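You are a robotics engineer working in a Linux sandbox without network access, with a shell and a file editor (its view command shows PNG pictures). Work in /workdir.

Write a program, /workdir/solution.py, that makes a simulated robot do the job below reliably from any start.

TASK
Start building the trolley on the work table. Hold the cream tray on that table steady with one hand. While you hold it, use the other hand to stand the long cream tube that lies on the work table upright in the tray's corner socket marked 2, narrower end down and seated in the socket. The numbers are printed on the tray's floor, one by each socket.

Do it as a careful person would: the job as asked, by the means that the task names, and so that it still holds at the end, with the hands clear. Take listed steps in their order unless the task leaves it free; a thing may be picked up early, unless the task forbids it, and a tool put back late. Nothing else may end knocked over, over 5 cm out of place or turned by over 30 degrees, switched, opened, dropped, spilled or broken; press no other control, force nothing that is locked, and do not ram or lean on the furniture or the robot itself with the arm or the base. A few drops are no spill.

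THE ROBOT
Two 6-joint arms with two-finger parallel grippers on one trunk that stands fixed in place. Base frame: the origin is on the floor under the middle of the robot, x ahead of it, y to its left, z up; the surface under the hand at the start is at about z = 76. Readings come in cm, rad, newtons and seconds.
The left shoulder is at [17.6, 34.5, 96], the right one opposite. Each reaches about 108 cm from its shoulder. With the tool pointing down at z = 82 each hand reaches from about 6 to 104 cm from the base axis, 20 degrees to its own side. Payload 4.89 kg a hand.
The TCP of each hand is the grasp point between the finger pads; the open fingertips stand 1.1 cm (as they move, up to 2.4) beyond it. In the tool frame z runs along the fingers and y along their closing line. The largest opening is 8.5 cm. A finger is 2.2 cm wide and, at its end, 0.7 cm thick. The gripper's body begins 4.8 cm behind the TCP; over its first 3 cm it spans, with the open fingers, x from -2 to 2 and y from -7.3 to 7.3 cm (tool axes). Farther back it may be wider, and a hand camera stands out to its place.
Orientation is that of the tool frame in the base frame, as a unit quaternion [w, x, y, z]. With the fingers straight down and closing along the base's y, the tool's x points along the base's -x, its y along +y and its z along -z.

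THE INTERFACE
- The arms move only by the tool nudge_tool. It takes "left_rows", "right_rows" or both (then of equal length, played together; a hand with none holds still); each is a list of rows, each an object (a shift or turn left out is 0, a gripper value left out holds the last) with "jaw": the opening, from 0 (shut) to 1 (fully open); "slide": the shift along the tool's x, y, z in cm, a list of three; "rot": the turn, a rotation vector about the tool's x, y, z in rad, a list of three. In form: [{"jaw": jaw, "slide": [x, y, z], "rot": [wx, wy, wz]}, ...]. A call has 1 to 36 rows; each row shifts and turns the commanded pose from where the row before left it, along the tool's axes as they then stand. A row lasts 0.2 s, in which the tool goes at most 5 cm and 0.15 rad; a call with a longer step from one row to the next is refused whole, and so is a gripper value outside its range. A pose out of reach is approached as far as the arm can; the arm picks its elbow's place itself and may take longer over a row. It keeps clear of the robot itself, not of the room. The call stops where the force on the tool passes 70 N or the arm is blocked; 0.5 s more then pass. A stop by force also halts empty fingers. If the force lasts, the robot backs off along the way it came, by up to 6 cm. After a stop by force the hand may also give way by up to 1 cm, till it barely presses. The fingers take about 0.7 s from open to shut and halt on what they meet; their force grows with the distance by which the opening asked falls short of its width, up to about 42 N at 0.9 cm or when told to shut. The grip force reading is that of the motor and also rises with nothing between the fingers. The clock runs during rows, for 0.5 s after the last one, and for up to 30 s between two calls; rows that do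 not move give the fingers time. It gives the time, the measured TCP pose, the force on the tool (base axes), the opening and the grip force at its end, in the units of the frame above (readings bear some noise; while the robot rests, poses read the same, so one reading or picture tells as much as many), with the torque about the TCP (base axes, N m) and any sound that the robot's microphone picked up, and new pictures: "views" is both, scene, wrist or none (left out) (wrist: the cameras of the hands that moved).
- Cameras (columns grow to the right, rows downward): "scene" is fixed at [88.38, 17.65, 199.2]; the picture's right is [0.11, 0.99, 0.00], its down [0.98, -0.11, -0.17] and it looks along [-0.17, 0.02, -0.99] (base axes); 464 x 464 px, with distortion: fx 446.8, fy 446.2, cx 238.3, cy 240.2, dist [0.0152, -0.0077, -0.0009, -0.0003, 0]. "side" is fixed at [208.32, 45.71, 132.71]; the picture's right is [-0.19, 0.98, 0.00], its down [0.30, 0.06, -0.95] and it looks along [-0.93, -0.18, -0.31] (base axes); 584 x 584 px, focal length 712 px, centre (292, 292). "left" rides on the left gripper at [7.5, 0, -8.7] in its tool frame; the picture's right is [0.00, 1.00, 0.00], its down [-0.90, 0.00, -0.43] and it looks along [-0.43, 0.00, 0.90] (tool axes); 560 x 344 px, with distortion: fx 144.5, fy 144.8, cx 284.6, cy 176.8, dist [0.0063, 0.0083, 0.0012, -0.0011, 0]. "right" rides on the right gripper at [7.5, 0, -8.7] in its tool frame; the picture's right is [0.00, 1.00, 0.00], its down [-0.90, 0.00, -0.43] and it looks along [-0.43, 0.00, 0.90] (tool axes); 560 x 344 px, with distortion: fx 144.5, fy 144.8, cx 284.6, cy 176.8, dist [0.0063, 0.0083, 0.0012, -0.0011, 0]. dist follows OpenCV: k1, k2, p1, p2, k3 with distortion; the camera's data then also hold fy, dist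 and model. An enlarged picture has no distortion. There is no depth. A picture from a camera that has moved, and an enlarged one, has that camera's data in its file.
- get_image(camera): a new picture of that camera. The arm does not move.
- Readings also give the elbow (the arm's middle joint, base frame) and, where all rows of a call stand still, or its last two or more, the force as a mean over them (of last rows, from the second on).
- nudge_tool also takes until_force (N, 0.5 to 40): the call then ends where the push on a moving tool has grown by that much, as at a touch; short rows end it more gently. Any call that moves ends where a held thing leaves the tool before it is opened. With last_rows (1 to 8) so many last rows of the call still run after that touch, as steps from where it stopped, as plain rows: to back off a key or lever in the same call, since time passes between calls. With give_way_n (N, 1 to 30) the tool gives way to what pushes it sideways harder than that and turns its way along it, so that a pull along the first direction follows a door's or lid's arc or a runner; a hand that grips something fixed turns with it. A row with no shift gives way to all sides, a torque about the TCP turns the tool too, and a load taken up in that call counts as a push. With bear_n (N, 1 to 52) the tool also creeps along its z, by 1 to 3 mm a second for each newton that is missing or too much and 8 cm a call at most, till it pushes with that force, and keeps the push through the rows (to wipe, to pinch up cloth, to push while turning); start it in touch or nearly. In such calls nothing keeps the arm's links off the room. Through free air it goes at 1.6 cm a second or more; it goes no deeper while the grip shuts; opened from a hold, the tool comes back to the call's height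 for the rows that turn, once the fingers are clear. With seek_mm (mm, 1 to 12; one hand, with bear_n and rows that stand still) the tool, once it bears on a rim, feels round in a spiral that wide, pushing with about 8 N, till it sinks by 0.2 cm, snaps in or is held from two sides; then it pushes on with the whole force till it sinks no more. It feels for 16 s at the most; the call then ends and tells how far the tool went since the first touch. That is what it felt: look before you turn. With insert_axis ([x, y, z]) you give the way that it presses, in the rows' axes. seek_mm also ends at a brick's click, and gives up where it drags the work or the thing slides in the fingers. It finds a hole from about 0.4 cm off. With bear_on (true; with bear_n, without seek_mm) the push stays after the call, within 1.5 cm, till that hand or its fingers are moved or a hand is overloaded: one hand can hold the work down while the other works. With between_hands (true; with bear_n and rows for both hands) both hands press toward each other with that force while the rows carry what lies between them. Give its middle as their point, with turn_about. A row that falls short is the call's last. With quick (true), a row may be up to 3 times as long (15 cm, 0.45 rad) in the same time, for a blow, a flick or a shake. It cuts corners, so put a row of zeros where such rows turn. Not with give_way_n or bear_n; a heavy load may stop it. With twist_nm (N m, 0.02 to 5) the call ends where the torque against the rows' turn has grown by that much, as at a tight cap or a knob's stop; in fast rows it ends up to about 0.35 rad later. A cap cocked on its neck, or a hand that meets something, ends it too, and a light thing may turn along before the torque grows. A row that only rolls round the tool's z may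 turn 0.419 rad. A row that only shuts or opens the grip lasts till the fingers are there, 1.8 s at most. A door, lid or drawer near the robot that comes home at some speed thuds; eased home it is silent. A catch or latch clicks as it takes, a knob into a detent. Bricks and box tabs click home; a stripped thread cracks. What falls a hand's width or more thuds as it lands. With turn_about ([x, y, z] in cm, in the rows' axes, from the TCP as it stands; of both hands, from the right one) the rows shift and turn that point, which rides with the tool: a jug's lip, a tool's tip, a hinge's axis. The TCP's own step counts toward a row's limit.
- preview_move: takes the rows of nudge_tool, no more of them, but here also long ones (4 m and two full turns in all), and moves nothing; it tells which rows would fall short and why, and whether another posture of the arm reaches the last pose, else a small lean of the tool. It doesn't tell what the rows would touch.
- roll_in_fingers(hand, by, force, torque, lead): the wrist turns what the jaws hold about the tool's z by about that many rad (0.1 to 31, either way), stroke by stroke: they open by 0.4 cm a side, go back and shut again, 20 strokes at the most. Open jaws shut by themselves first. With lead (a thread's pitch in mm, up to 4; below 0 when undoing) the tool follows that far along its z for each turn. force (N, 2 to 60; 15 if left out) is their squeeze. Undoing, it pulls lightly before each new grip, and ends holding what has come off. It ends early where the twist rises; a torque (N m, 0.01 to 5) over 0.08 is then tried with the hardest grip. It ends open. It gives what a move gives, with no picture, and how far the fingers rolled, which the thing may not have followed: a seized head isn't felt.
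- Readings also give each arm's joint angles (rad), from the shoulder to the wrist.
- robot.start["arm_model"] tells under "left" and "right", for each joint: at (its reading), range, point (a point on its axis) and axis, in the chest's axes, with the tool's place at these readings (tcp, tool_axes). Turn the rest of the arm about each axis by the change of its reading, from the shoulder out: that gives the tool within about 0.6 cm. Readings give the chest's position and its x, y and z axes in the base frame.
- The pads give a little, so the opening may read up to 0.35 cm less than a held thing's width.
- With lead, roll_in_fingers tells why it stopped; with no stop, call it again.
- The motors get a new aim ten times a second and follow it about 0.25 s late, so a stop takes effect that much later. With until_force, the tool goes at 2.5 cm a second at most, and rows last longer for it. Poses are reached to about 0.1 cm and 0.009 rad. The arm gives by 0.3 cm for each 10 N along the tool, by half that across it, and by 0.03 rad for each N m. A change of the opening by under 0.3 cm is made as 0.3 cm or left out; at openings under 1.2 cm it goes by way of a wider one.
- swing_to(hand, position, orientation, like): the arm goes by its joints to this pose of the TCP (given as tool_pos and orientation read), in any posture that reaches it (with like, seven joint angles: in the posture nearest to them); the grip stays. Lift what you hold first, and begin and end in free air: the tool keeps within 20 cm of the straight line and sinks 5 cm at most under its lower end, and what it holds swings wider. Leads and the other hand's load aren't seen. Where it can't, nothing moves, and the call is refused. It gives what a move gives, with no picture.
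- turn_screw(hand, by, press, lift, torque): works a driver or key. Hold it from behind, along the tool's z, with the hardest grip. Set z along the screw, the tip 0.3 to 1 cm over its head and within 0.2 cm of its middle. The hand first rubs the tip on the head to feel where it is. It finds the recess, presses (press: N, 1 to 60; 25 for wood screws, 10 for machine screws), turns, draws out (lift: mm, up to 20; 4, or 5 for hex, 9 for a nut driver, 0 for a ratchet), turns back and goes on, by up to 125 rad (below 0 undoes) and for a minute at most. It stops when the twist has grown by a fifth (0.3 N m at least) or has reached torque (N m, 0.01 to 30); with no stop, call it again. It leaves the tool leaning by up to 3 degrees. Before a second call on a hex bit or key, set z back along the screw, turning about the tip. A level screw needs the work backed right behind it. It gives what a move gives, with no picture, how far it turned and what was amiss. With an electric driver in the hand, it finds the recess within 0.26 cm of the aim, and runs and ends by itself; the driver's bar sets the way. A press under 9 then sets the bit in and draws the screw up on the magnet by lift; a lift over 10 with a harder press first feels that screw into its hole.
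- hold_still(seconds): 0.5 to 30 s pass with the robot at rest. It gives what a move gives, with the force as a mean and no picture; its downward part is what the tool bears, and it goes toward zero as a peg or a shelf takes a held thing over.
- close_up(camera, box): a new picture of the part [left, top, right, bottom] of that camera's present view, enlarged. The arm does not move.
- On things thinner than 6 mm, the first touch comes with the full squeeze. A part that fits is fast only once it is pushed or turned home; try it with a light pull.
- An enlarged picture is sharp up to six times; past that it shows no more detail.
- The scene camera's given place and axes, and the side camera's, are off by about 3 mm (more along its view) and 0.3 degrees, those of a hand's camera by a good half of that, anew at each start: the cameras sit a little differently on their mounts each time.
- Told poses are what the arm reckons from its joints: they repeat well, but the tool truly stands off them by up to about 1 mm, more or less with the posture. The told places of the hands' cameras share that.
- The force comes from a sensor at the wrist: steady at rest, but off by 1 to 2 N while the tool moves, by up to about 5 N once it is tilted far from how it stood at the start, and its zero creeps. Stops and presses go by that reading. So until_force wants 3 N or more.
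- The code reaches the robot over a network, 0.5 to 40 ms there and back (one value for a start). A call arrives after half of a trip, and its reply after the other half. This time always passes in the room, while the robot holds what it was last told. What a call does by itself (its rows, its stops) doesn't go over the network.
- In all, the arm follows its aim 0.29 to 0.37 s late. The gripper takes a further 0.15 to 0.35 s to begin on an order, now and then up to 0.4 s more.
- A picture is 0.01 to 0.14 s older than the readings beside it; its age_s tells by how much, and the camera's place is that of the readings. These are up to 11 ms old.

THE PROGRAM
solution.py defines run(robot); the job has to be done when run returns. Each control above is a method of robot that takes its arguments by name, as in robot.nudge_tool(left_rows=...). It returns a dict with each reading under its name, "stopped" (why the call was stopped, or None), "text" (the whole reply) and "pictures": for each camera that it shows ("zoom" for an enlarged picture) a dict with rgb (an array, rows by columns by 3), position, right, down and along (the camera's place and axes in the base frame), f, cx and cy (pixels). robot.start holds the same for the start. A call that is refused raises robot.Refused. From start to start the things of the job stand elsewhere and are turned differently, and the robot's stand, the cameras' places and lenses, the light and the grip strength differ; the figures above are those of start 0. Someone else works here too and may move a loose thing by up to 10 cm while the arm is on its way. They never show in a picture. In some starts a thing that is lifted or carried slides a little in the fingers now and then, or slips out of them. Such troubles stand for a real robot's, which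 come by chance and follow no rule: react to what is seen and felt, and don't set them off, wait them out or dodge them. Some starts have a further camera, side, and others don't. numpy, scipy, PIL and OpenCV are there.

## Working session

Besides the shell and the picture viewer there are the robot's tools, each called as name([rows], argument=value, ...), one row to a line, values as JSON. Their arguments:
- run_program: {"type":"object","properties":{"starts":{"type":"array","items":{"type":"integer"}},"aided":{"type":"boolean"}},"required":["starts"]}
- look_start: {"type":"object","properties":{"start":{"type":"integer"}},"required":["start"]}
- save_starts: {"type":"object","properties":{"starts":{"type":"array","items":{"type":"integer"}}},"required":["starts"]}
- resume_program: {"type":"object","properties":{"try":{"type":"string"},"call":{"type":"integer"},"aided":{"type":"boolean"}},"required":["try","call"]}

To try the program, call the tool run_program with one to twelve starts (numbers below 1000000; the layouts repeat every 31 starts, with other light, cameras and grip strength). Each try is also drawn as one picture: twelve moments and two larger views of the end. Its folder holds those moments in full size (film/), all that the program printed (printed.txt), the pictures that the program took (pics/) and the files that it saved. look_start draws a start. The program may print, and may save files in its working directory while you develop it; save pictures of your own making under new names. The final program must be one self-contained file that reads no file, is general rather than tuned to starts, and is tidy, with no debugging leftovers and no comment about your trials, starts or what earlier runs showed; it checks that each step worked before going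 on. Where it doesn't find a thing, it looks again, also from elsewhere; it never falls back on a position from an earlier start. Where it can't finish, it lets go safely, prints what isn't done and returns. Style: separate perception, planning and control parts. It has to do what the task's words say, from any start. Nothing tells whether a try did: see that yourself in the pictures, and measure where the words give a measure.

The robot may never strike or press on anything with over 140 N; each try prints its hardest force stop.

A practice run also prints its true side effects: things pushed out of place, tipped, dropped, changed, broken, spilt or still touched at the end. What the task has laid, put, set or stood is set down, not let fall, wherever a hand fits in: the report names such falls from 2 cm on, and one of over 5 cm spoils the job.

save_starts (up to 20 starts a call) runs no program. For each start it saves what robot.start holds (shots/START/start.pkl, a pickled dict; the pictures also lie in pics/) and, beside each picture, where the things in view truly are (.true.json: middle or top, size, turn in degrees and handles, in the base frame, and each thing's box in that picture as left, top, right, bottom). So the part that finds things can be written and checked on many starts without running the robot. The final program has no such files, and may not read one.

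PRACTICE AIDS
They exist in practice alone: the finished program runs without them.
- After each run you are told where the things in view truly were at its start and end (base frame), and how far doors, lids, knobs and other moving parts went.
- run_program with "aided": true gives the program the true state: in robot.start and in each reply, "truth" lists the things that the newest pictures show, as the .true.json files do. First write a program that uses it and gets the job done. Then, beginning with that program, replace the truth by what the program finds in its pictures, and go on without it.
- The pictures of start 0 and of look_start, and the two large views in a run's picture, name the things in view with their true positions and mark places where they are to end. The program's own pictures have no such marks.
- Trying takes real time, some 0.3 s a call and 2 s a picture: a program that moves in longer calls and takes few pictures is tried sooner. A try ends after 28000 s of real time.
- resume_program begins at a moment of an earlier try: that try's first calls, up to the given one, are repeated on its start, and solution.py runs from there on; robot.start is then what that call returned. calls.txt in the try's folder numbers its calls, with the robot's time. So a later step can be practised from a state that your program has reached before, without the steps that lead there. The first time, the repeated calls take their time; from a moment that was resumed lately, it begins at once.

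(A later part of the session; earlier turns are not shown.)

```bash
cd /workdir/dev; cat parts/30_planning*
```

```text
# ======================================================================================
# Planning
# ======================================================================================

REAL_JOINTS = [0, 1, 3, 4, 5, 6]
CAMERA_IN_TOOL = np.array([7.5, 0.0, -8.7])
GRIP_LEAN = np.radians(30)      # the fingers lean toward the tip, so the hand's camera sees it
GRIP_FROM_TIP = 12.0
GRIP_ABOVE_AXIS = 1.0
LOOK_HEIGHT = 9.0
HOVER = 3.2                     # the tip's height over the rim while the socket is measured
WAITING_TILTS = ((np.radians(15), 0.0), (0.0, 0.6))     # each with its cost
NARROW_OPENING = 5.0
FINGERTIPS_ON_TOP = 3.4         # this far above a grip, the shut fingers touch the tube's top
TRUNK_POLE = capsule([-2.0, 0.0, 80.0], [-2.0, 0.0, 175.0], 6.0)[None]


def by_cost(option):
    return option[0]


def other_hand(hand):
    return HANDS[1 - HANDS.index(hand)]


class Arm:
    """Closed-form kinematics of one arm, elbow up, and a capsule model of its links."""

    def __init__(self, start, hand):
        model = start["arm_model"][hand]
        points = np.array(model["point"])[REAL_JOINTS] + start["chest position"]
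        axes = np.array(model["axis"])[REAL_JOINTS]
        tcp = np.array(model["tcp"]) + start["chest position"]
        self.side = np.sign(axes[0, 2])
        self.base = points[0]
        self.upper = np.linalg.norm(np.cross(points[2] - points[1], axes[1]))
        self.fore = np.linalg.norm(np.cross(points[3] - points[2], axes[1]))
        self.offset = (points[4] - points[0]) @ axes[1]
        self.wrist = abs((points[5] - points[4]) @ axes[4])
        self.hand = abs((tcp - points[4]) @ axes[5])
        self.limits = np.array(model["range"])[REAL_JOINTS] + [0.1, -0.1]
        self.limits[2, 0] = 0.22
        self.limits[4] = (0.45, np.pi - 0.45)

    def _chain(self, q):
        out = level(self.side * q[0])
        across = level(self.side * q[0] + np.pi / 2)
        elbow = self.base + self.upper * (np.sin(q[1]) * out + np.cos(q[1]) * UP)
        bend = q[1] + q[2]
        wrist = elbow + self.fore * (np.sin(bend) * out + np.cos(bend) * UP)
        pitch = bend - q[3]
        link = np.cos(pitch) * out - np.sin(pitch) * UP
        normal = np.sin(pitch) * out + np.cos(pitch) * UP
        z = -np.sin(q[4]) * normal + self.side * np.cos(q[4]) * across
        beside = -np.sin(q[4]) * across - self.side * np.cos(q[4]) * normal
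        x = -np.cos(q[5]) * link - self.side * np.sin(q[5]) * beside
        y = self.side * np.sin(q[5]) * link - np.cos(q[5]) * beside
        place = wrist + self.offset * across + self.wrist * link + self.hand * z
        return Pose(place, np.column_stack([x, y, z])), elbow, wrist, across, link

    def pose(self, q):
        return self._chain(q)[0]

    def joints(self, pose):
        """The joint angles for a pose, or None where it is out of reach."""
        x, z = pose.axes[:, 0], pose.axes[:, 2]
        centre = pose.place - self.hand * z - self.base
        radius = np.hypot(centre[0], centre[1])
        if radius < abs(self.offset) + 8:
            return None
        swing = azimuth(centre) - np.arcsin(self.offset / radius)
        out, across = level(swing), level(swing + np.pi / 2)
        size = np.hypot(z @ out, z[2])
        if size < 0.2:
            return None
        link = (z @ out * UP - z[2] * out) / size
        wrist = centre - self.wrist * link
        forward, height = wrist @ out, wrist[2]
        cosine = ((forward ** 2 + height ** 2 - self.upper ** 2 - self.fore ** 2)
                  / (2 * self.upper * self.fore))
        if abs(cosine) > 1:
            return None
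        elbow = np.arccos(cosine)
        shoulder = (np.arctan2(forward, height)
                    - np.arctan2(self.fore * np.sin(elbow), self.upper + self.fore * cosine))
        pitch = shoulder + elbow - np.arctan2(-link[2], link @ out)
        beside = (z @ across * z - across) / size
        q = np.array([self.side * swing, shoulder, elbow, (pitch + 1.3) % (2 * np.pi) - 1.3,
                      np.arctan2(size, self.side * z @ across),
                      np.arctan2(-self.side * x @ beside, -x @ link)])
        return q if np.all((q >= self.limits[:, 0]) & (q <= self.limits[:, 1])) else None

    def strain(self, q):
        """A cost that grows as the arm is stretched or its joints near their ends."""
        span = np.sqrt(self.upper ** 2 + self.fore ** 2 + 2 * self.upper * self.fore * np.cos(q[2]))
        spare = self.upper + self.fore - span
        return (4 / (spare + 0.5) + 0.6 * (q[4] - np.pi / 2) ** 2 + 0.03 * abs(q[5])
                + 3 * max(0, abs(q[5]) - 2.6) + 3 * max(0, q[2] - 2.4))

    def body(self, q, jaws=FULL_OPENING):
        """Capsules from the shoulder out; the last three are the camera and the fingers."""
        pose, elbow, wrist, across, link = self._chain(q)
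        inward = self.side * across
        x, y, z = pose.axes.T
        tcp, bend = pose.place, wrist + self.offset * across
        camera = tcp + pose.axes @ CAMERA_IN_TOOL
        root, tip = (jaws / 2 + 1.25) * y, (jaws / 2 + 0.35) * y
        ends = tcp + (1.8 - 1.2 * (jaws / FULL_OPENING) ** 3) * z     # the fingers lengthen as they shut
        return np.array([
            capsule(self.base, self.base + 15 * inward, 7.0),
            capsule(self.base + 13.8 * inward, elbow + 13.8 * inward, 6.0),
            capsule(elbow, elbow + 16 * inward, 6.5),
            capsule(elbow, wrist, 5.0),
            capsule(wrist - 2 * inward, bend, 4.5),
            capsule(bend - 2 * link, bend + self.wrist * link, 4.5),
            capsule(tcp - (self.hand + 2) * z, tcp - 10 * z, 4.3),
            capsule(tcp - 6 * z - 5 * y, tcp - 6 * z + 5 * y, 2.4),
            capsule(camera - y, camera + y, 2.6),
            capsule(tcp - 4 * z - root, ends - tip, 1.1),
            capsule(tcp - 4 * z + root, ends + tip, 1.1)])

    @property
    def park(self):
        """A posture beside the work, out of the other arm's way and the cameras' view."""
        return np.array([-0.85, -0.25, 1.95, 1.70, np.pi / 2, -0.3])


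def lowest(capsules):
    return float((np.minimum(capsules[:, 2], capsules[:, 5]) - capsules[:, 6]).min())


def leaning_axes(along, approach, lean):
    """Tool axes with the camera toward along and the fingers leaning that way from approach."""
    x = np.cos(lean) * along - np.sin(lean) * approach
    z = np.sin(lean) * along + np.cos(lean) * approach
    return np.column_stack([x, np.cross(z, x), z])


@dataclass(frozen=True, eq=False)
class Grip:
    """A way to take the tube: where, how far leaning, the camera to which end, how wide open.

    With a skew, the hand stands turned against the tube, which the jaws swing in as they shut.
    """
    from_tip: float
    lean: float
    camera_to: int = 1
    jaws: float = FULL_OPENING
    skew: float = 0.0

    def pose(self, tube):
        approach = unit(tube.heading[2] * tube.heading - UP)
        along = turn_matrix(self.skew * approach) @ tube.heading
        return Pose(tube.at(self.from_tip) - GRIP_ABOVE_AXIS * approach,
                    leaning_axes(self.camera_to * along, approach, self.lean))

    @property
    def shut(self):
        return replace(self, skew=0.0)

    @property
    def held(self):
        """The tube in the tool's frame."""
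        tube = lying_tube(np.zeros(3), 0.0)
        return tube.seen_from(self.shut.pose(tube))


STANDING_GRIP = Grip(GRIP_FROM_TIP, GRIP_LEAN)


def moving_grips():
    """Grips for moving the tube on the table, each with a cost for being awkward."""
    for from_end, lean, camera_to, (jaws, skew) in itertools.product(
            np.arange(8.0, 30.0, 3.0), (30, 42, 52, 20, 0, -20), (1, -1),
            ((FULL_OPENING, 0.0), (NARROW_OPENING, 0.0), (FULL_OPENING, 0.22), (FULL_OPENING, -0.22))):
        from_tip = from_end if camera_to > 0 else TUBE_LENGTH - from_end
        cost = ((from_end - 16) ** 2 / 30 + abs(lean - 30) / 20 + (FULL_OPENING - jaws) / 7
                + 5 * abs(skew))
        yield Grip(from_tip, np.radians(lean), camera_to, jaws, skew), cost


@dataclass(frozen=True, eq=False)
class Hold:
    """A way to hold the tray, in the tray's own axes."""
    local: Pose

    def pose(self, tray):
        return Pose(tray.outward(self.local.place), tray.axes @ self.local.axes)


@dataclass(frozen=True, eq=False)
class Roles:
    """Which hand stands the tube, from which side, and how the other holds the tray."""
    stander: str
    facing: float
    waiting_tilt: float
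    hold: Hold
    cost: float

    @property
    def holder(self):
        return other_hand(self.stander)


def standing_pose(held, tip, facing):
    """The tool pose that has the held tube upright with its tip at this place."""
    axes = leaning_axes(-UP, level(facing), GRIP_LEAN)
    axes = turn_onto(axes @ held.heading, -UP) @ axes
    return Pose(tip - axes @ held.tip, axes)


def tilted_pose(held, tip, facing, toward, tilt):
    """The same, but with the tube's upper end tilted toward a direction."""
    return standing_pose(held, tip, facing).turned(turn_matrix(tilt * np.cross(UP, toward)), tip)


def waiting_pose(held, tray, facing, tilt):
    """The tool pose that has the tube near the socket, leaning in over the tray."""
    inward = unit(tray.middle - tray.socket)
    return tilted_pose(held, tray.socket + 4 * UP + 6 * inward, facing, inward, tilt)


def feeling_offset(touches):
    """Where to aim beside the mouth's middle after so many touches on its rim: a widening spiral."""
    return 0.14 * np.sqrt(max(0, touches - 1)) * level(2.4 * touches)


def backing_off(facing):
    return 3 * UP - 9 * level(facing)


def lookout_pose(base, target):
    """A pose high over the table from which the hand's camera sees the area around a target."""
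    forward = level(azimuth(target - base))
    reach = np.clip((target - base) @ forward - 15, 35, 75)
    return Pose(np.r_[(base + reach * forward)[:2], TABLE_Z + 42],
                leaning_axes(-forward, -UP, np.radians(-20)))


def free_places(near, tray, room):
    """Ways to lay the tube on bare table, each with a cost for crowding and for the way there."""
    for dx, dy in itertools.product(np.arange(-55, 56, 5.0), repeat=2):
        if room.around(near.middle + [dx, dy, 0]) < 5:
            continue
        for angle in np.radians(np.arange(0, 360, 15)):
            laid = lying_tube(near.middle + [dx, dy, 0], angle)
            space = min(room.around(laid.points()).min(), tray.distance_outside(laid.points()).min())
            if space >= 5:
                yield laid, (0.025 * np.hypot(dx, dy) + 0.15 * angle_between(laid.heading, near.heading)
                             + 0.03 * max(0, 12 - space) ** 2)


def wall_holds():
    """Grips on the tray's walls with some wall in the camera's view, and a cost for leaning."""
    for axis, sign in itertools.product((0, 1), (1, -1)):
        normal, along = sign * np.eye(3)[axis], np.eye(3)[1 - axis]
        span = SOCKET_GRID[1 - axis] - 6.0
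        for offset, camera_to, lean, tilt in itertools.product(
                np.linspace(-span, span, 7), (1, -1), (-15, 0, 15, 25, 35, 45, 52), (0, 6, 12)):
            if SOCKET_GRID[1 - axis] - camera_to * offset < 10 + 0.2 * lean:
                continue
            place = normal * (SOCKET_GRID[axis] + WALL_MIDDLE) + along * offset - 0.7 * UP
            approach = -np.cos(np.radians(tilt)) * UP - np.sin(np.radians(tilt)) * normal
            axes = leaning_axes(camera_to * along, approach, np.radians(lean))
            yield Hold(Pose(place, axes)), abs(lean) / 60 + tilt / 3


class Planner:
    """Chooses grips, places and collision-free routes for the two arms."""

    def __init__(self, start):
        self.arms = {hand: Arm(start, hand) for hand in HANDS}
        self.fixtures = {other_hand(hand): np.vstack([arm.body(arm.park), TRUNK_POLE])
                         for hand, arm in self.arms.items()}
        self.random = np.random.default_rng(0)
        self.misgrips = []      # hand, opening and pose of each grip that didn't get the tube

    def reach(self, hand, poses):
        """Joint angles for poses that follow one another closely, or None if one fails."""
        chain = []
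        for pose in poses:
            q = self.arms[hand].joints(pose)
            if q is None or (chain and abs(q[5] - chain[-1][5]) > 2.0):
                return None
            chain.append(q)
        return chain

    def _strain(self, hand, chain):
        return max(self.arms[hand].strain(q) for q in chain)

    def standing_chain(self, hand, tray, facing, tilt):
        """Joint angles with the tube seated, hovering, waiting, and let go of."""
        seated = standing_pose(STANDING_GRIP.held, tray.socket - SPIGOT_LENGTH * UP, facing)
        return self.reach(hand, [seated, seated.shifted(7 * UP),
                                 waiting_pose(STANDING_GRIP.held, tray, facing, tilt),
                                 seated.shifted(backing_off(facing))])

    def roles(self, tray, stander):
        """The best way for this hand to stand the tube while the other holds, or None."""
        holder = other_hand(stander)
        arm, holder_arm = self.arms[stander], self.arms[holder]
        stands = []
        facings = azimuth(tray.socket - arm.base) + np.radians(np.arange(-70, 71, 7))
        for facing, (tilt, cost) in itertools.product(facings, WAITING_TILTS):
            chain = self.standing_chain(stander, tray, facing, tilt)
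            if chain:
                body = np.vstack([arm.body(q) for q in chain] + [
                    STANDING_GRIP.held.carried_by(arm.pose(q)).body() for q in chain[1:3]])
                stands.append((cost + self._strain(stander, chain), facing, tilt, body))
        if not stands:
            return None
        holds = []
        for hold, cost in wall_holds():
            pose = hold.pose(tray)
            chain = self.reach(holder, [pose, pose.shifted(LOOK_HEIGHT * UP)])
            if chain and np.linalg.norm(pose.place - tray.socket) > 15:
                holds.append((cost + self._strain(holder, chain), hold, chain))
        best = None
        for hold_cost, hold, chain in sorted(holds, key=by_cost):
            if best and hold_cost + min(entry[0] for entry in stands) >= best.cost:
                break
            bodies = [holder_arm.body(q) for q in chain]
            if lowest(bodies[0][:-2]) < RIM_Z - 0.3:
                continue
            for stand_cost, facing, tilt, body in stands:
                if best and hold_cost + stand_cost >= best.cost:
                    continue
                gap = capsule_gap(np.vstack(bodies), body)
                cost = hold_cost + stand_cost + 0.25 * max(0, 12 - gap)
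                if gap > 3 and (best is None or cost < best.cost):
                    best = Roles(stander, facing, tilt, hold, cost)
        return best

    def raising_poses(self, hand, held, tray, facing):
        """A lying and an upright pose between which the tube is raised; none if out of reach.

        They lie so that the tray would catch the tube, which rolls far on the bare table.
        """
        ahead = level(facing)
        waiting = held.carried_by(waiting_pose(held, tray, facing, 0.0)).tip
        options = []
        for dx, dy, tilt in itertools.product(np.arange(-21, 22, 3), np.arange(-21, 22, 3), (80, 65, 50)):
            spot = tray.middle + [dx, dy, 3.0]
            outside = tray.distance_outside(spot + np.array([[0], [12], [24]]) * ahead)
            poses = [tilted_pose(held, spot - 6 * ahead + 2 * UP, facing, ahead, np.radians(tilt)),
                     standing_pose(held, spot, facing)]
            options.append((np.maximum(outside + [8, 10, 4], 0).sum() + (80 - tilt) / 5
                            + 0.25 * np.linalg.norm(spot - waiting), poses))
        for _, poses in sorted(options, key=by_cost):
            chain = self.reach(hand, poses)
            if chain and self._strain(hand, chain) < 2.5 and all(
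                    self._gaps(hand, q, self.fixtures[hand], held).min() > 2 for q in chain):
                return poses
        return []

    def grip_cost(self, hand, grip, tube, tray):
        """The cost of taking or laying the tube with this grip, or None if it can't be done."""
        pose = grip.pose(tube)
        chain = self.reach(hand, [pose, pose.shifted(LOOK_HEIGHT * UP)])
        if chain is None:
            return None
        for jaws in np.linspace(grip.jaws, min(grip.jaws, 2 * TUBE_RADIUS), 3):
            body = self.arms[hand].body(chain[0], jaws)
            if lowest(body[:-2]) < RIM_Z - 1.0 or capsule_gap(body[4:], tray.walls()) < -0.5:
                return None
        if self._gaps(hand, chain[1], self.fixtures[hand], grip.held)[[0, 1, 3, 4]].min() < 2.0:
            return None
        if any((hand, grip.jaws) == misgrip[:2] and np.linalg.norm(misgrip[2].place - pose.place) < 2
               and misgrip[2].axes[:, 0] @ pose.axes[:, 0] > 0.9 for misgrip in self.misgrips):
            return None
        return self._strain(hand, chain)

    def standing_grip(self, hand, tube, tray):
        """The grip with which this hand takes the tube to stand it, or None."""
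        for jaws in (FULL_OPENING, NARROW_OPENING):
            grip = replace(STANDING_GRIP, jaws=jaws)
            if self.grip_cost(hand, grip, tube, tray) is not None:
                return grip
        return None

    def lay_place(self, hand, grip, near, tray, room):
        """The best free place for this hand to lay the tube down, or None."""
        options = [(cost + strain, laid) for laid, cost in free_places(near, tray, room)
                   if (strain := self.grip_cost(hand, grip, laid, tray)) is not None]
        return min(options, key=by_cost)[1] if options else None

    def relay(self, tube, tray, room, stander):
        """A hand, grip and free place to lay the tube so that stander can take it, or None."""
        takes = [(cost + strain, hand, grip) for hand in HANDS for grip, cost in moving_grips()
                 if (strain := self.grip_cost(hand, grip, tube, tray)) is not None]
        places = [(cost + strain, laid) for laid, cost in free_places(tube, tray, room)
                  if (strain := self.grip_cost(stander, STANDING_GRIP, laid, tray)) is not None]
        takes = sorted(takes, key=by_cost)[:60]
        best, best_cost = None, np.inf
        for place_cost, laid in sorted(places, key=by_cost):
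            for take_cost, hand, grip in takes:
                if place_cost + take_cost >= best_cost:
                    break
                lay_cost = self.grip_cost(hand, grip.shut, laid, tray)
                if lay_cost is None:
                    continue
                rolls = [self.arms[hand].joints(pose)[5]
                         for pose in (grip.pose(tube), grip.shut.pose(laid))]
                cost = place_cost + take_cost + lay_cost + 0.2 * abs(rolls[1] - rolls[0])
                if cost < best_cost:
                    best, best_cost = (hand, grip, laid), cost
        return best

    def roll(self, tube, tray, room):
        """A hand, a pose for its shut fingers on the tube, and the way to roll it free; or None."""
        raised = Tube(tube.tip + FINGERTIPS_ON_TOP * UP, tube.heading)
        options = [(cost + strain, hand, shut) for hand in HANDS for grip, cost in moving_grips()
                   if (strain := self.grip_cost(hand, shut := replace(grip, jaws=0.0), raised, tray))
                   is not None]
        if not options:
            return None

        def space(direction):
            points = tube.points() + 5 * direction
            outside = tray.distance_outside(points)
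            return np.where(outside > 0, np.minimum(outside, room.around(points)),
                            -outside - WALL_OUTSIDE).mean()

        sideways = level(azimuth(tube.heading) + np.pi / 2)
        return *min(options, key=by_cost)[1:], max(sideways, -sideways, key=space)

    def is_stuck(self, tube):
        """Whether several grips have failed on the tube where it lies."""
        return sum(capsule_gap(tube.body(), capsule(pose.place, pose.place, 0)[None]) < 1
                   for _, _, pose in self.misgrips) >= 3

    def _gaps(self, hand, q, obstacles, held):
        """A posture's gaps to the obstacles, to the arm itself, and to the height of the rim."""
        arm = self.arms[hand]
        body = arm.body(q)
        gaps = [capsule_gap(body[2:], obstacles), capsule_gap(body[6:], body[[0, 1, 3]]) + 1.5,
                lowest(body[2:]) - RIM_Z]
        if held is None:
            return np.array(gaps)
        load = held.carried_by(arm.pose(q)).body()
        return np.array(gaps + [capsule_gap(load, obstacles), capsule_gap(load, body[:4]),
                                lowest(load) - RIM_Z])

    def route(self, hand, start, goal, obstacles, held=None):
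        """Joint waypoints from start to goal that keep above the tray and clear of obstacles."""
        arm = self.arms[hand]
        obstacles = np.vstack([obstacles, TRUNK_POLE])
        at_goal = self._gaps(hand, goal, obstacles, held)
        if at_goal[::3].min() < 0.5:
            raise Trouble(f"something is where the {hand} arm should go")
        least = np.minimum(np.minimum(at_goal, self._gaps(hand, start, obstacles, held)), 2.5) - 0.3

        def is_clear(points):
                count = int(np.abs((b - a) * [3, 3, 2, 1.3, 1.3, 0.7]).sum() / 0.15) + 2
                if any((self._gaps(hand, q, obstacles, held) < least).any()
                       for q in np.linspace(a, b, count)):
                    return False
            return True

        def raised(q, height):
            lifted = arm.joints(arm.pose(q).shifted(height * UP))
            return lifted if lifted is not None else q - [0, height / 90, 0, 0, 0, 0]

        def candidates():
            for arch, long_way in itertools.product((0, 2, 4, 7) if held else (), (False, True)):
                chain = self.reach(hand, arm.pose(start).sweep_to(arm.pose(goal), arch, long_way))
                if chain and np.abs(np.diff(chain, axis=0)).max() < 0.35:
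                    yield chain
            yield [start, goal]
            for height in (4, 8, 14, 22):
                yield [start, raised((start + goal) / 2, height), goal]
                yield [start, raised(start, height), raised(goal, height), goal]
            for spread in np.linspace(0.1, 0.8, 300):
                shares = np.sort(self.random.random((self.random.integers(1, 3), 1)), axis=0)
                detours = self.random.normal(0, spread, (len(shares), 6)) * [1, 0.6, 0.8, 0.6, 0.4, 0.6]
                yield [start, *np.clip(start + (goal - start) * shares + detours, *arm.limits.T), goal]

        for points in candidates():
            if is_clear(points):
                return points
        raise Trouble(f"no clear route for the {hand} arm")

    def poses_along(self, hand, waypoints, stride, twist):
        """Tool poses along joint waypoints, one for each row, starting and ending gently."""
        arm = self.arms[hand]
        postures = np.vstack([np.linspace(a, b, int(np.abs(b - a).max() / 0.05) + 2)
                              for a, b in zip(waypoints, waypoints[1:])])
        poses = [arm.pose(q) for q in postures]
        steps = np.linalg.norm([a.step_to(b) for a, b in zip(poses, poses[1:])], axis=2)
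        rows = np.r_[0, np.cumsum((steps / [stride, twist]).max(1) + 1e-6)]
        count = int(rows[-1]) + 3
        speeds = np.minimum(np.minimum(np.arange(count) + 1, count - np.arange(count)), 2.5)
        times = np.cumsum(speeds) / speeds.sum() * rows[-1]
        return [arm.pose(q) for q in np.transpose([np.interp(times, rows, joint) for joint in postures.T])]
```

```bash
cd /workdir/dev; cat parts/50_job*; cat dbg.py; cat ed.py build.py summ.py
```

```text
# ======================================================================================
# The job
# ======================================================================================

ROUNDS = 30
DEAD_ENDS = 3                   # so many in a row end the job
RELAY_COST = 3.0
TUBE_OPENINGS = (3.3, 3.8)      # what the jaws read with the tube well between them
WALL_OPENINGS = (1.0, 2.6)
SEATING_FORCES = (22, 31, 40)
LONGEST_SLIDE = 8.0             # how far the upright tube can sink in the fingers before it lands


class Job:
    """The steps of the task. Each checks its result and raises Trouble where it isn't right."""

    def __init__(self, robot):
        self.refused = robot.Refused
        self.driver = Driver(robot)
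        self.eyes = Eyes(robot, self.driver.pose)
        self.planner = Planner(robot.start)
        self.tray = self.tube = self.room = None
        self.carrier = self.grip = self.held = None
        self.standing, self.seated = None, False

    # ---- Moving ---------------------------------------------------------------------------

    def travel(self, hand, goal):
        """Takes a hand along a clear route to a pose or to joint angles."""
        arms, driver, other = self.planner.arms, self.driver, other_hand(hand)
        posture = arms[hand].joints(goal) if isinstance(goal, Pose) else goal
        if posture is None:
            raise Trouble(f"the {hand} hand can't reach its goal")
        if np.abs(posture - driver.joints(hand)).max() < 0.02:
            return
        obstacles = [arms[other].body(driver.joints(other))]
        if self.carrier == other:
            obstacles.append(self.held.carried_by(driver.pose(other)).body())
        if self.standing:
            obstacles.append(self.standing.body())
        held = self.held if self.carrier == hand else None
        waypoints = self.planner.route(hand, driver.joints(hand), posture, np.vstack(obstacles), held)
        poses = self.planner.poses_along(hand, waypoints, *((3.0, 0.1) if held else (4.0, 0.12)))
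        stopped = driver.follow({hand: poses})
        if stopped or np.linalg.norm(driver.pose(hand).place - poses[-1].place) > 1.5:
            raise Trouble(f"the {hand} hand didn't arrive: {stopped or 'it fell short'}")

    def slide(self, hand, goal, stride=1.5, **options):
        """Takes a hand straight to a pose on a way that should be free."""
        if self.planner.arms[hand].joints(goal) is None:
            raise Trouble(f"the {hand} hand can't reach its goal")
        stopped = self.driver.straight(hand, goal, stride, **options)
        if stopped:
            raise Trouble(f"the {hand} hand was stopped: {stopped}")

    def rise(self, hand, height):
        """Lifts a hand straight up, if it is lower than that, as far as the arm reaches."""
        pose = self.driver.pose(hand)
        for lift in np.arange(height - pose.place[2], 0.5, -1.0):
            if self.planner.arms[hand].joints(pose.shifted(lift * UP)) is not None:
                return self.slide(hand, pose.shifted(lift * UP))

    def retire(self, hand):
        """Opens an empty hand, lifts it clear of the tray, and parks it."""
        if self.driver.opening(hand) < NARROW_OPENING - 0.5:
            self.driver.set_jaws(hand, NARROW_OPENING)
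        self.rise(hand, RIM_Z + 7)
        self.travel(hand, self.planner.arms[hand].park)

    def withdraw(self):
        """Lets go of the tray, lays down what is still held, and parks both arms."""
        if self.carrier:
            self.driver.set_jaws(self.carrier, 0)
            if self.driver.opening(self.carrier) > 2.0:
                with contextlib.suppress(Trouble):
                    self.retire(other_hand(self.carrier))
                self.put_back()
            self.carrier = None
        first, second = sorted(HANDS, key=self.driver.opening)
        try:
            self.retire(first)
        except Trouble:
            first, second = second, first
            self.retire(first)
        self.retire(second)

    # ---- Looking --------------------------------------------------------------------------

    def views(self):
        """Views of the table: the fixed camera's twice, then the hands' from above."""
        yield self.eyes.look("scene")
        self.driver.rest(2.0)
        yield self.eyes.look("scene")
        scene = self.eyes.lens("scene").pose
        middle = on_sight_line(scene.place, scene.place + scene.axes[:, 2], TABLE_Z)
        for shift, hand in itertools.product((0, -20, 20), HANDS):
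            try:
                self.travel(hand, lookout_pose(self.planner.arms[hand].base, middle + [shift, 0, 0]))
            except Trouble:
                continue
            yield self.eyes.look(hand)
            self.retire(hand)

    def survey(self):
        """Finds the tray, its wanted socket and the lying tube."""
        tray = None
        for view in self.views():
            tray = tray or self.eyes.find_tray(view, self.tray)
            found = tray and self.eyes.find_tube(view, tray)
            if found:
                self.tray, (self.tube, self.room), self.standing = tray, found, None
                return self.withdraw()
        raise DeadEnd("the tube wasn't found" if tray else "the tray's socket wasn't found")

    def check_grip(self):
        opening = self.driver.opening(self.carrier)
        if not TUBE_OPENINGS[0] < opening < TUBE_OPENINGS[1]:
            raise Trouble(f"the {self.carrier} jaws read {opening:.1f} cm, not the tube's width")

    def measure_held(self):
        """Checks that the tube is still well in the fingers, and finds how it sits there."""
        hand = self.carrier
        self.check_grip()
        held = self.eyes.tube_in(hand, self.held)
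        if held is None:
            self.held = Tube(self.held.at(-LONGEST_SLIDE), self.held.heading)
            self.grip = replace(self.grip, from_tip=self.grip.from_tip + LONGEST_SLIDE / 2)
            raise Trouble(f"the tube's tip isn't seen from the {hand} hand")
        self.held, meant = held, self.grip.held
        along = held.tip @ held.heading - self.grip.from_tip
        deeper = held.at(held.tip @ held.heading)[2] - meant.at(meant.tip @ meant.heading)[2]
        if angle_between(held.heading, meant.heading) > 0.36 or abs(along) > 4.5 or deeper > 1.0:
            raise Trouble(f"the tube has slid too far in the {hand} hand")

    # ---- Handling the tube ----------------------------------------------------------------

    def see_tube(self, hand, with_ends=True):
        seen = self.eyes.tube_under(hand, self.tube, self.tray, with_ends)
        if seen is None:
            raise Trouble("the tube is no longer where it was seen")
        return seen

    def reach_for(self, hand, grip):
        """Puts the open fingers round the lying tube, looking again at each height on the way."""
        for height in (3.5, 0.0):
            self.tube = self.see_tube(hand)
            self.slide(hand, grip.pose(self.tube).shifted(height * UP), 0.5, until_force=8)
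        seen = self.see_tube(hand, with_ends=False)
        if np.linalg.norm(seen.at(grip.from_tip) - self.tube.at(grip.from_tip)) > 1.0:
            raise Trouble("the tube has moved between the fingers")

    def take(self, hand, grip):
        """Picks the lying tube up."""
        self.driver.set_jaws(hand, grip.jaws)
        self.planner.misgrips.append((hand, grip.jaws, grip.pose(self.tube)))
        self.travel(hand, grip.pose(self.tube).shifted(LOOK_HEIGHT * UP))
        self.reach_for(hand, grip)
        if grip.skew:
            self.tube = grip.held.carried_by(self.driver.pose(hand))
        self.carrier, self.grip = hand, grip.shut
        self.held = self.tube.seen_from(self.driver.pose(hand))
        self.driver.set_jaws(hand, 0)
        self.check_grip()
        self.planner.misgrips.clear()
        self.slide(hand, self.driver.pose(hand).shifted(LOOK_HEIGHT * UP))
        self.check_grip()

    def roll(self, hand, grip, direction):
        """Rolls the tube away from what it lies against, in strokes of the shut fingertips."""
        self.planner.misgrips.clear()
        self.driver.set_jaws(hand, 0)
        self.travel(hand, grip.pose(self.tube).shifted(LOOK_HEIGHT * UP))
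        on_top = grip.pose(self.see_tube(hand)).shifted(FINGERTIPS_ON_TOP * UP)
        for offset in (-0.4, 1.0, 2.4):
            start = on_top.shifted(offset * direction)
            self.slide(hand, start.shifted(1.5 * UP), 0.5, until_force=6)
            if not self.driver.straight(hand, start.shifted(-0.9 * UP), 0.15, until_force=4):
                break
            pressing = self.driver.pose(hand).shifted(-0.2 * UP)
            self.driver.follow({hand: [pressing, *pressing.line_to(pressing.shifted(2.8 * direction), 0.3)]})
            self.rise(hand, start.place[2] + 1.5)
        self.rise(hand, RIM_Z + 7)

    def lift_clear(self):
        """Lifts the held tube until all of it is above the tray's rim."""
        pose = self.driver.pose(self.carrier)
        self.rise(self.carrier, pose.place[2] + RIM_Z + 3 - lowest(self.held.carried_by(pose).body()))

    def lay(self, place):
        """Sets the held tube down by touch, and lets go of it."""
        hand, pose = self.carrier, self.grip.pose(place)
        above = self.driver.pose(hand).place - pose.place
        if np.hypot(*above[:2]) > 1.5 or angle_between(self.driver.pose(hand).axes[:, 0], pose.axes[:, 0]) > 0.1:
            self.lift_clear()
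            self.travel(hand, pose.shifted(LOOK_HEIGHT * UP))
        self.driver.straight(hand, pose.shifted(0.8 * UP), 0.5, until_force=6)
        self.driver.straight(hand, pose.shifted(-0.3 * UP), 0.2, until_force=5)
        self.driver.set_jaws(hand, self.grip.jaws)
        self.carrier = None

    def put_back(self):
        """Lays the held tube where it was taken from if the hand is still there, or on bare table."""
        hand, place = self.carrier, self.tube
        pose = self.driver.pose(hand)
        if np.hypot(*(pose.place - self.grip.pose(place).place)[:2]) > 1.5:
            self.tray = self.eyes.find_tray(self.eyes.look("scene"), self.tray) or self.tray
            place = self.planner.lay_place(hand, self.grip, place, self.tray, self.room) or place
        if self.held.carried_by(pose).heading[2] < -0.8:
            self.lift_clear()
            facing = azimuth(pose.axes[:, 2])
            for lowered in self.planner.raising_poses(hand, self.held, self.tray, facing)[::-1]:
                with contextlib.suppress(Trouble):
                    self.travel(hand, lowered)
                self.check_grip()
        self.lay(place)

    # ---- Holding the tray -----------------------------------------------------------------

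    def hold_tray(self, roles):
        """Grips a wall of the tray; gives the tray as it was last seen."""
        hand = roles.holder
        self.driver.set_jaws(hand, NARROW_OPENING)
        self.travel(hand, roles.hold.pose(self.tray).shifted(LOOK_HEIGHT * UP))
        tray = (self.eyes.tray_under(hand, self.tray)
                or self.eyes.find_tray(self.eyes.look("scene"), self.tray))
        if tray is None or tray.distance_to(self.tray) > 3.0:
            raise Trouble("the tray is no longer where it was seen")
        for height in (3.5, 0.0):
            self.slide(hand, roles.hold.pose(tray).shifted(height * UP), 0.5, until_force=8)
        self.driver.set_jaws(hand, 0)
        self.check_hold(hand)
        return tray

    def check_hold(self, hand):
        if not WALL_OPENINGS[0] < self.driver.opening(hand) < WALL_OPENINGS[1]:
            raise Trouble(f"the {hand} hand hasn't got the tray's wall")

    # ---- Standing the tube ----------------------------------------------------------------

    def tip(self):
        return self.held.carried_by(self.driver.pose(self.carrier)).tip

    def is_caught(self, lift):
        """Lifts the upright tube with a light pull; tells whether the socket holds it back."""
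        goal = self.driver.pose(self.carrier).shifted(lift * UP)
        return lift > 0.3 and bool(self.driver.straight(self.carrier, goal, 0.25, until_force=4.5))

    def lower(self, mouth, facing):
        """Lowers the tip till it is resisted; tells whether it is in the socket, not on its rim."""
        hand = self.carrier
        for _ in range(3):
            self.slide(hand, standing_pose(self.held, mouth + 0.6 * UP, facing), 0.5)
            if np.hypot(*(self.tip() - mouth)[:2]) < 0.05:
                break
        past_home = standing_pose(self.held, mouth - (SPIGOT_LENGTH + 0.6) * UP, facing)
        self.driver.straight(hand, past_home, 0.15, until_force=6)
        return mouth[2] - self.tip()[2] > 0.6

    def learn_from_rim(self, mouth):
        """A tip that rests on the rim is at the rim's height: moves it there along the sight line."""
        pose, eye = self.driver.pose(self.carrier), self.eyes.lens(self.carrier).pose.place
        tube = self.held.carried_by(pose)
        edge = tube.tip + SPIGOT_RADIUS * level(azimuth(eye - tube.tip))
        tip = tube.tip + on_sight_line(eye, edge, mouth[2]) - edge
        self.held = Tube(tip, unit(tip - tube.at(self.grip.from_tip))).seen_from(pose)

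    def enter(self, socket, roles):
        """Guides the tip into the socket until its push fit resists; gives the mouth's place."""
        hand, touches = self.carrier, 0
        for _ in range(12):
            if self.is_caught(socket[2] + HOVER - self.tip()[2]):
                return socket
            self.slide(hand, standing_pose(self.held, socket + HOVER * UP, roles.facing), 1.0)
            self.check_hold(roles.holder)
            mouth, tip_is_there = self.eyes.mouth_and_tip(hand, socket, self.held)
            if not tip_is_there:
                if mouth is None and self.is_caught(1.2):
                    return socket
                self.measure_held()
            elif mouth is not None and np.hypot(*(mouth - socket)[:2]) < 0.6:
                if self.lower(mouth + feeling_offset(touches), roles.facing):
                    return mouth
                self.learn_from_rim(mouth)
                touches += 1
            socket = socket if mouth is None else mouth
        raise Trouble("the tube doesn't enter the socket")

    def press_home(self, mouth):
        """Presses the tube down, harder each time, until no gap is seen or it yields no more."""
        hand = self.carrier
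        for force in SEATING_FORCES:
            before = self.driver.pose(hand)
            self.driver.straight(hand, before.shifted(-2.4 * UP), 0.1, until_force=force)
            if self.eyes.is_seated(hand, mouth):
                return True
            if force > SEATING_FORCES[0] and before.place[2] - self.driver.pose(hand).place[2] < 0.06:
                return True
        return False

    def stand(self, roles, grip):
        """Takes the tube, holds the tray, seats the tube, and lets go of the tube first."""
        hand = roles.stander
        self.take(hand, grip)
        self.measure_held()
        for pose in self.planner.raising_poses(hand, self.held, self.tray, roles.facing):
            self.travel(hand, pose)
        self.travel(hand, waiting_pose(self.held, self.tray, roles.facing, roles.waiting_tilt))
        self.measure_held()
        tray = self.hold_tray(roles)
        mouth = self.enter(tray.socket, roles)
        self.seated = self.press_home(mouth)
        self.driver.set_jaws(hand, FULL_OPENING)
        self.carrier, self.standing = None, Tube(mouth - SPIGOT_LENGTH * UP, -UP)
        self.slide(hand, self.driver.pose(hand).shifted(backing_off(roles.facing)), 1.0)

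    # ---- The whole ------------------------------------------------------------------------

    def work(self):
        """Stands the tube, or first moves it to where the hand that must stand it can take it."""
        planner, options = self.planner, []
        for hand in HANDS:
            roles = planner.roles(self.tray, hand)
            if roles:
                grip = planner.standing_grip(hand, self.tube, self.tray)
                options.append((roles.cost + (0 if grip else RELAY_COST), roles, grip))
        if not options:
            raise DeadEnd("the arms can't reach both the socket and a wall of the tray")
        for _, roles, grip in [] if planner.is_stuck(self.tube) else sorted(options, key=by_cost):
            if grip:
                return self.stand(roles, grip)
            relay = planner.relay(self.tube, self.tray, self.room, roles.stander)
            if relay:
                hand, grip, place = relay
                self.take(hand, grip)
                return self.lay(place)
        roll = planner.roll(self.tube, self.tray, self.room)
        if roll is None:
            raise DeadEnd("neither hand can reach the tube")
        return self.roll(*roll)

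    def give_up(self):
        """Lowers what is still held until it touches, opens the hands and parks them."""
        with contextlib.suppress(Trouble, self.refused):
            self.withdraw()
        if self.carrier:
            pose = self.driver.pose(self.carrier)
            self.driver.straight(self.carrier, pose.shifted((TABLE_Z + 2 - pose.place[2]) * UP), 0.5,
                                 until_force=5)
            self.driver.set_jaws(self.carrier, NARROW_OPENING)
            self.carrier = None
            self.give_up()

    def run(self):
        """Works in rounds, each from parked arms and a new look; gives what isn't done, or None."""
        dead_ends = 0
        for _ in range(ROUNDS):
            try:
                self.withdraw()
                if self.standing and self.eyes.is_standing(self.standing):
                    return None if self.seated else "the tube stands in the socket, but not home"
                self.survey()
                self.work()
            except (Trouble, self.refused) as trouble:
                print(f"Trouble: {trouble}.")
                dead_ends = dead_ends + 1 if isinstance(trouble, DeadEnd) else 0
                if dead_ends == DEAD_ENDS:
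                    break
        self.give_up()
        return "the tube isn't seen standing in the socket"


def run(robot):
    missing = Job(robot).run()
    print(f"Not done: {missing}." if missing else f"The tube stands seated in socket {WANTED_SOCKET}.")
def _dbg():
    import functools,time,builtins
    log=open('log.txt','w')
    def print(*a): builtins.print(*a,file=log,flush=True)
    def both(*a):
        print(*a)
        if not str(a[0]).startswith(('Trouble','The tube stands')): builtins.print(' '.join(map(str,a))[:110])
    globals()['print']=both
    def f(x):
        if isinstance(x,Tube): return f'Tube({np.round(x.tip,2)},{np.round(x.heading,3)})'
        if isinstance(x,Tray): return f'Tray({np.round(x.middle[:2],2)},{np.degrees(x.yaw):.1f},s={np.round(x.socket[:2],2)})'
        if isinstance(x,Pose): return f'Pose({np.round(x.place,2)},z={np.round(x.axes[:,2],2)})'
        if isinstance(x,Grip): return f'Grip({x.from_tip},{np.degrees(x.lean):.0f},{x.camera_to},{x.jaws})'
        if isinstance(x,Roles): return f'Roles({x.stander},{np.degrees(x.facing):.0f},{x.cost:.2f})'
        if isinstance(x,Fit): return f'Fit({f(x.thing)} '+' '.join(f'{p}={x.count(p)}/{(x.seen&(x.parts==p)).sum()}:{x.error(p):.2f}' for p in dict.fromkeys(x.parts))+')'
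        if isinstance(x,np.ndarray): return str(np.round(x,2)) if x.size<7 else 'arr'
        if isinstance(x,(tuple,list)): return '('+', '.join(map(f,x[:5]))+')'
        if isinstance(x,float): return f'{x:.2f}'
        return str(x) if x is None or isinstance(x,(str,int,bool,np.bool_)) else type(x).__name__
    depth=[0]; pics=[0]
    def wrap(c,n,before=True):
        g=getattr(c,n) if c else globals()[n]
        @functools.wraps(g)
        def w(*a,**k):
            pad='  '*depth[0]
            if before: print(f'{pad}{n} '+' '.join(map(f,a[1:])))
            depth[0]+=1
            try: r=g(*a,**k)
            finally: depth[0]-=1
            if r is not None or not before: print(f'{pad}{n} -> {f(r)}')
            return r
        if c: setattr(c,n,w)
        else: globals()[n]=w
    for n in 'roll lower learn_from_rim is_caught withdraw survey measure_held take lay put_back hold_tray find_mouth enter press_home stand is_done nudge_free'.split():
        if hasattr(Job,n): wrap(Job,n)
    for n in 'find_tray find_tube tube_under tube_in tray_under mouth_and_tip is_standing is_seated'.split():
        if hasattr(Eyes,n): wrap(Eyes,n,False)
    wrap(None,'refine',False); wrap(None,'gap_darkness',False)
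    g=Driver._nudge
    def nudge(self,**k):
        r=g(self,**k); R=self.readings
        for h in HANDS:
            if h+'_rows' in k: print('  '*depth[0]+f"| t={R['t']} {h} n={len(k[h+'_rows'])} {R[h+'_tool_pos']} F={R[h+'_wrist_force']} w={R[h+'_grip_width']} g={R[h+'_gripper_force']} {(r or '')[:40]}",*[l for l in R['text'].split('\n') if 'sound' in l or 'hear' in l])
        return r
    Driver._nudge=nudge
    v=View.__init__
    def vi(self,p,c):
        v(self,p,c); pics[0]+=1; print('  '*depth[0]+f'# pic {pics[0]} {c} f={p["f"]:.0f}')
    View.__init__=vi
_dbg()
def sub(f,a,b):
    s=open(f).read(); assert s.count(a)==1,(f,a,s.count(a)); open(f,'w').write(s.replace(a,b))
def between(f,a,b,new):
    s=open(f).read(); i=s.index(a); j=s.index(b,i) if b else len(s); open(f,'w').write(s[:i]+new+s[j:])
H,G,P,L,C,J=('/workdir/dev/parts/'+n+'.py' for n in '00_head 10_geometry 20_perception 30_planning 40_control 50_job'.split())
import sys,glob
def source(skip=(),extra=''):
    return ''.join(open(f).read() for f in sorted(glob.glob('/workdir/dev/parts/*.py')) if not any(k in f for k in skip))+extra
def module(skip=()):
    import types
    src=source(skip); open('/workdir/dev/_built.py','w').write(src)
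    import importlib,_built; importlib.reload(_built); return _built
if __name__=='__main__':
    extra=''.join('\n\n'+open(f).read() for f in sys.argv[1:])
    open('/workdir/solution.py','w').write(source(extra=extra))
import glob,re,sys,collections
tot=collections.Counter()
for f in sorted(sum((glob.glob(f'/workdir/runs/{a}*/log.txt') for a in sys.argv[1:]),[])):
    L=[l for l in open(f).read().split('\n') if l]; ev=[]; top=''; last=''; prev=''
    for i,l in enumerate(L):
        if l.startswith(('stand ','take ','roll ','lay ')): top=l.split()[0]; ev+= ['ROLL'] if top=='roll' else ['relay'] if top=='lay' else []
        if '|' in l: last=l
        if l.strip().startswith(('learn_from','put_back')): ev.append(l.split()[0].upper())
        if l.startswith(('Trying','Trouble')):
            m=re.search(r'n=(\d+).*row (\d+).*the held',last)
            if m and 'held thing' in l:
                e='slip:lift' if 'was stopped' in l else f'slip:{top}{m[2]}/{m[1]}'
                tot['slip:lift' if 'lift' in e else 'slip:lay' if top=='lay' else 'slip:stand%d'%(int(m[2])*3//(int(m[1])+1))]+=1
            else: e='{'+l.split(': ')[1][:36]+'}'; tot[e]+=1
            ev.append(e)
    print(f.split('/')[3],'OK' if L[-1].startswith('The tube stands') else 'FAIL',' '.join(ev))
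for k,v in tot.most_common(): print(v,k)
```

```bash
cd /workdir/dev; python summ.py 020 021 022 023 024; ls ../runs | tail -15
```

```text
020_start100 OK slip:lift {the tube is no longer where it was s} LEARN_FROM_RIM
020_start101 OK {the tube is no longer where it was s} relay
020_start102 OK LEARN_FROM_RIM LEARN_FROM_RIM
020_start103 OK relay
020_start104 OK {the tube is no longer where it was s} slip:lift slip:stand8/23 relay slip:lift slip:stand11/23 relay LEARN_FROM_RIM LEARN_FROM_RIM
020_start105 OK slip:lift LEARN_FROM_RIM LEARN_FROM_RIM
020_start106 OK 
020_start107 OK slip:lift relay slip:lift slip:stand10/23 ROLL
020_start108 OK relay slip:lift
020_start109 OK slip:stand6/21
020_start110 OK {the tube is no longer where it was s} relay
020_start111 FAIL {the tube is no longer where it was s} relay slip:lift {the tube has slid too far in the lef} PUT_BACK slip:stand10/36 {the tube wasn't found.} {the tube wasn't found.} {the tube wasn't found.} {the tube wasn't found.} {the tube wasn't found.} {the tube wasn't found.} {the tube wasn't found.} {the tube wasn't found.} {the tube wasn't found.} {the tube wasn't found.} {the tube wasn't found.} {the tube wasn't found.} {the tube wasn't found.} {the tube wasn't found.} {the tube wasn't found.} {the tube wasn't found.} {the tube wasn't found.} {the tube wasn't found.} {the tube wasn't found.} {the tube wasn't found.} {the tube wasn't found.} {the tube wasn't found.} {the tube wasn't found.} {the tube wasn't found.} {the tube wasn't found.}
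021_start112 OK relay
021_start113 OK LEARN_FROM_RIM
021_start114 OK {the tube is no longer where it was s}
021_start115 OK {the tube is no longer where it was s} slip:lift slip:lift relay slip:stand16/21
021_start116 OK 
021_start117 OK relay
021_start118 OK relay {the tube is no longer where it was s}
021_start119 OK {the tube is no longer where it was s}
021_start120 OK 
021_start121 OK 
021_start122 OK relay slip:lift slip:lift
021_start123 OK relay
022_start124 OK slip:lift relay slip:lay6/6 slip:stand6/16 {the left hand was stopped} relay slip:stand14/15 relay slip:lay8/16
022_start125 OK {the tube is no longer where it was s} slip:lift relay
022_start126 OK {the tube is no longer where it was s} relay
022_start127 OK relay
022_start128 OK relay {the tube isn't seen in the left hand} PUT_BACK
022_start129 OK 
022_start130 FAIL slip:lift relay slip:stand5/15 {the tube wasn't found.} {the tube wasn't found.} {the tube wasn't found.}
022_start131 OK slip:lift LEARN_FROM_RIM
022_start132 OK {the tube is no longer where it was s} relay slip:lay9/17 relay slip:stand18/18 slip:lift {the tube isn't seen in the left hand} PUT_BACK slip:lift
022_start133 OK {the tube is no longer where it was s} LEARN_FROM_RIM
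022_start134 OK {the tube is no longer where it was s}
022_start135 OK {the tube is no longer where it was s} LEARN_FROM_RIM
023_start136 OK LEARN_FROM_RIM
023_start137 OK {the tube is no longer where it was s}
023_start138 OK relay
023_start139 OK relay
023_start140 OK slip:lift slip:lift
023_start141 OK relay
023_start142 OK relay
023_start143 OK {the tube is no longer where it was s} slip:lift relay
023_start144 OK LEARN_FROM_RIM
023_start145 OK {the tube is no longer where it was s} slip:stand18/19 slip:lift slip:lift slip:lift slip:stand9/18 slip:lift
023_start146 FAIL relay slip:lift {the tube wasn't found.} {the tube wasn't found.} {the tube wasn't found.}
023_start147 OK {the tube is no longer where it was s}
024_start10 FAIL relay {the tube wasn't found.} {the tube wasn't found.} {the tube wasn't found.}
024_start11 OK {the tube is no longer where it was s} LEARN_FROM_RIM
024_start12 OK {the tube is no longer where it was s} relay slip:lay6/6 slip:lift {the tube doesn't enter the socket.} PUT_BACK LEARN_FROM_RIM
024_start16 OK {the tube is no longer where it was s}
024_start20 OK {the tube is no longer where it was s} slip:stand19/20 relay slip:lay10/13 {the tube doesn't enter the socket.} PUT_BACK slip:stand21/23 slip:lift slip:lift
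024_start23 OK {the tube is no longer where it was s}
024_start26 OK {the tube is no longer where it was s} relay LEARN_FROM_RIM
024_start28 FAIL {the tube is no longer where it was s} slip:lift slip:stand10/17 {the tube wasn't found.} {the tube wasn't found.} {the tube wasn't found.}
024_start5 OK {the tube's tip isn't seen from the r} PUT_BACK
024_start9 OK {the left hand hasn't got the tray's } PUT_BACK {the tube is no longer where it was s}
37 {the tube wasn't found.}
30 slip:lift
27 {the tube is no longer where it was s}
6 slip:stand1
6 slip:stand2
5 slip:lay
3 slip:stand0
2 {the tube isn't seen in the left hand}
2 {the tube doesn't enter the socket.}
1 {the tube has slid too far in the lef}
1 {the left hand was stopped}
1 {the tube's tip isn't seen from the r}
1 {the left hand hasn't got the tray's }
023_start143
023_start144
023_start145
023_start146
023_start147
024_start10
024_start11
024_start12
024_start16
024_start20
024_start23
024_start26
024_start28
024_start5
024_start9
```

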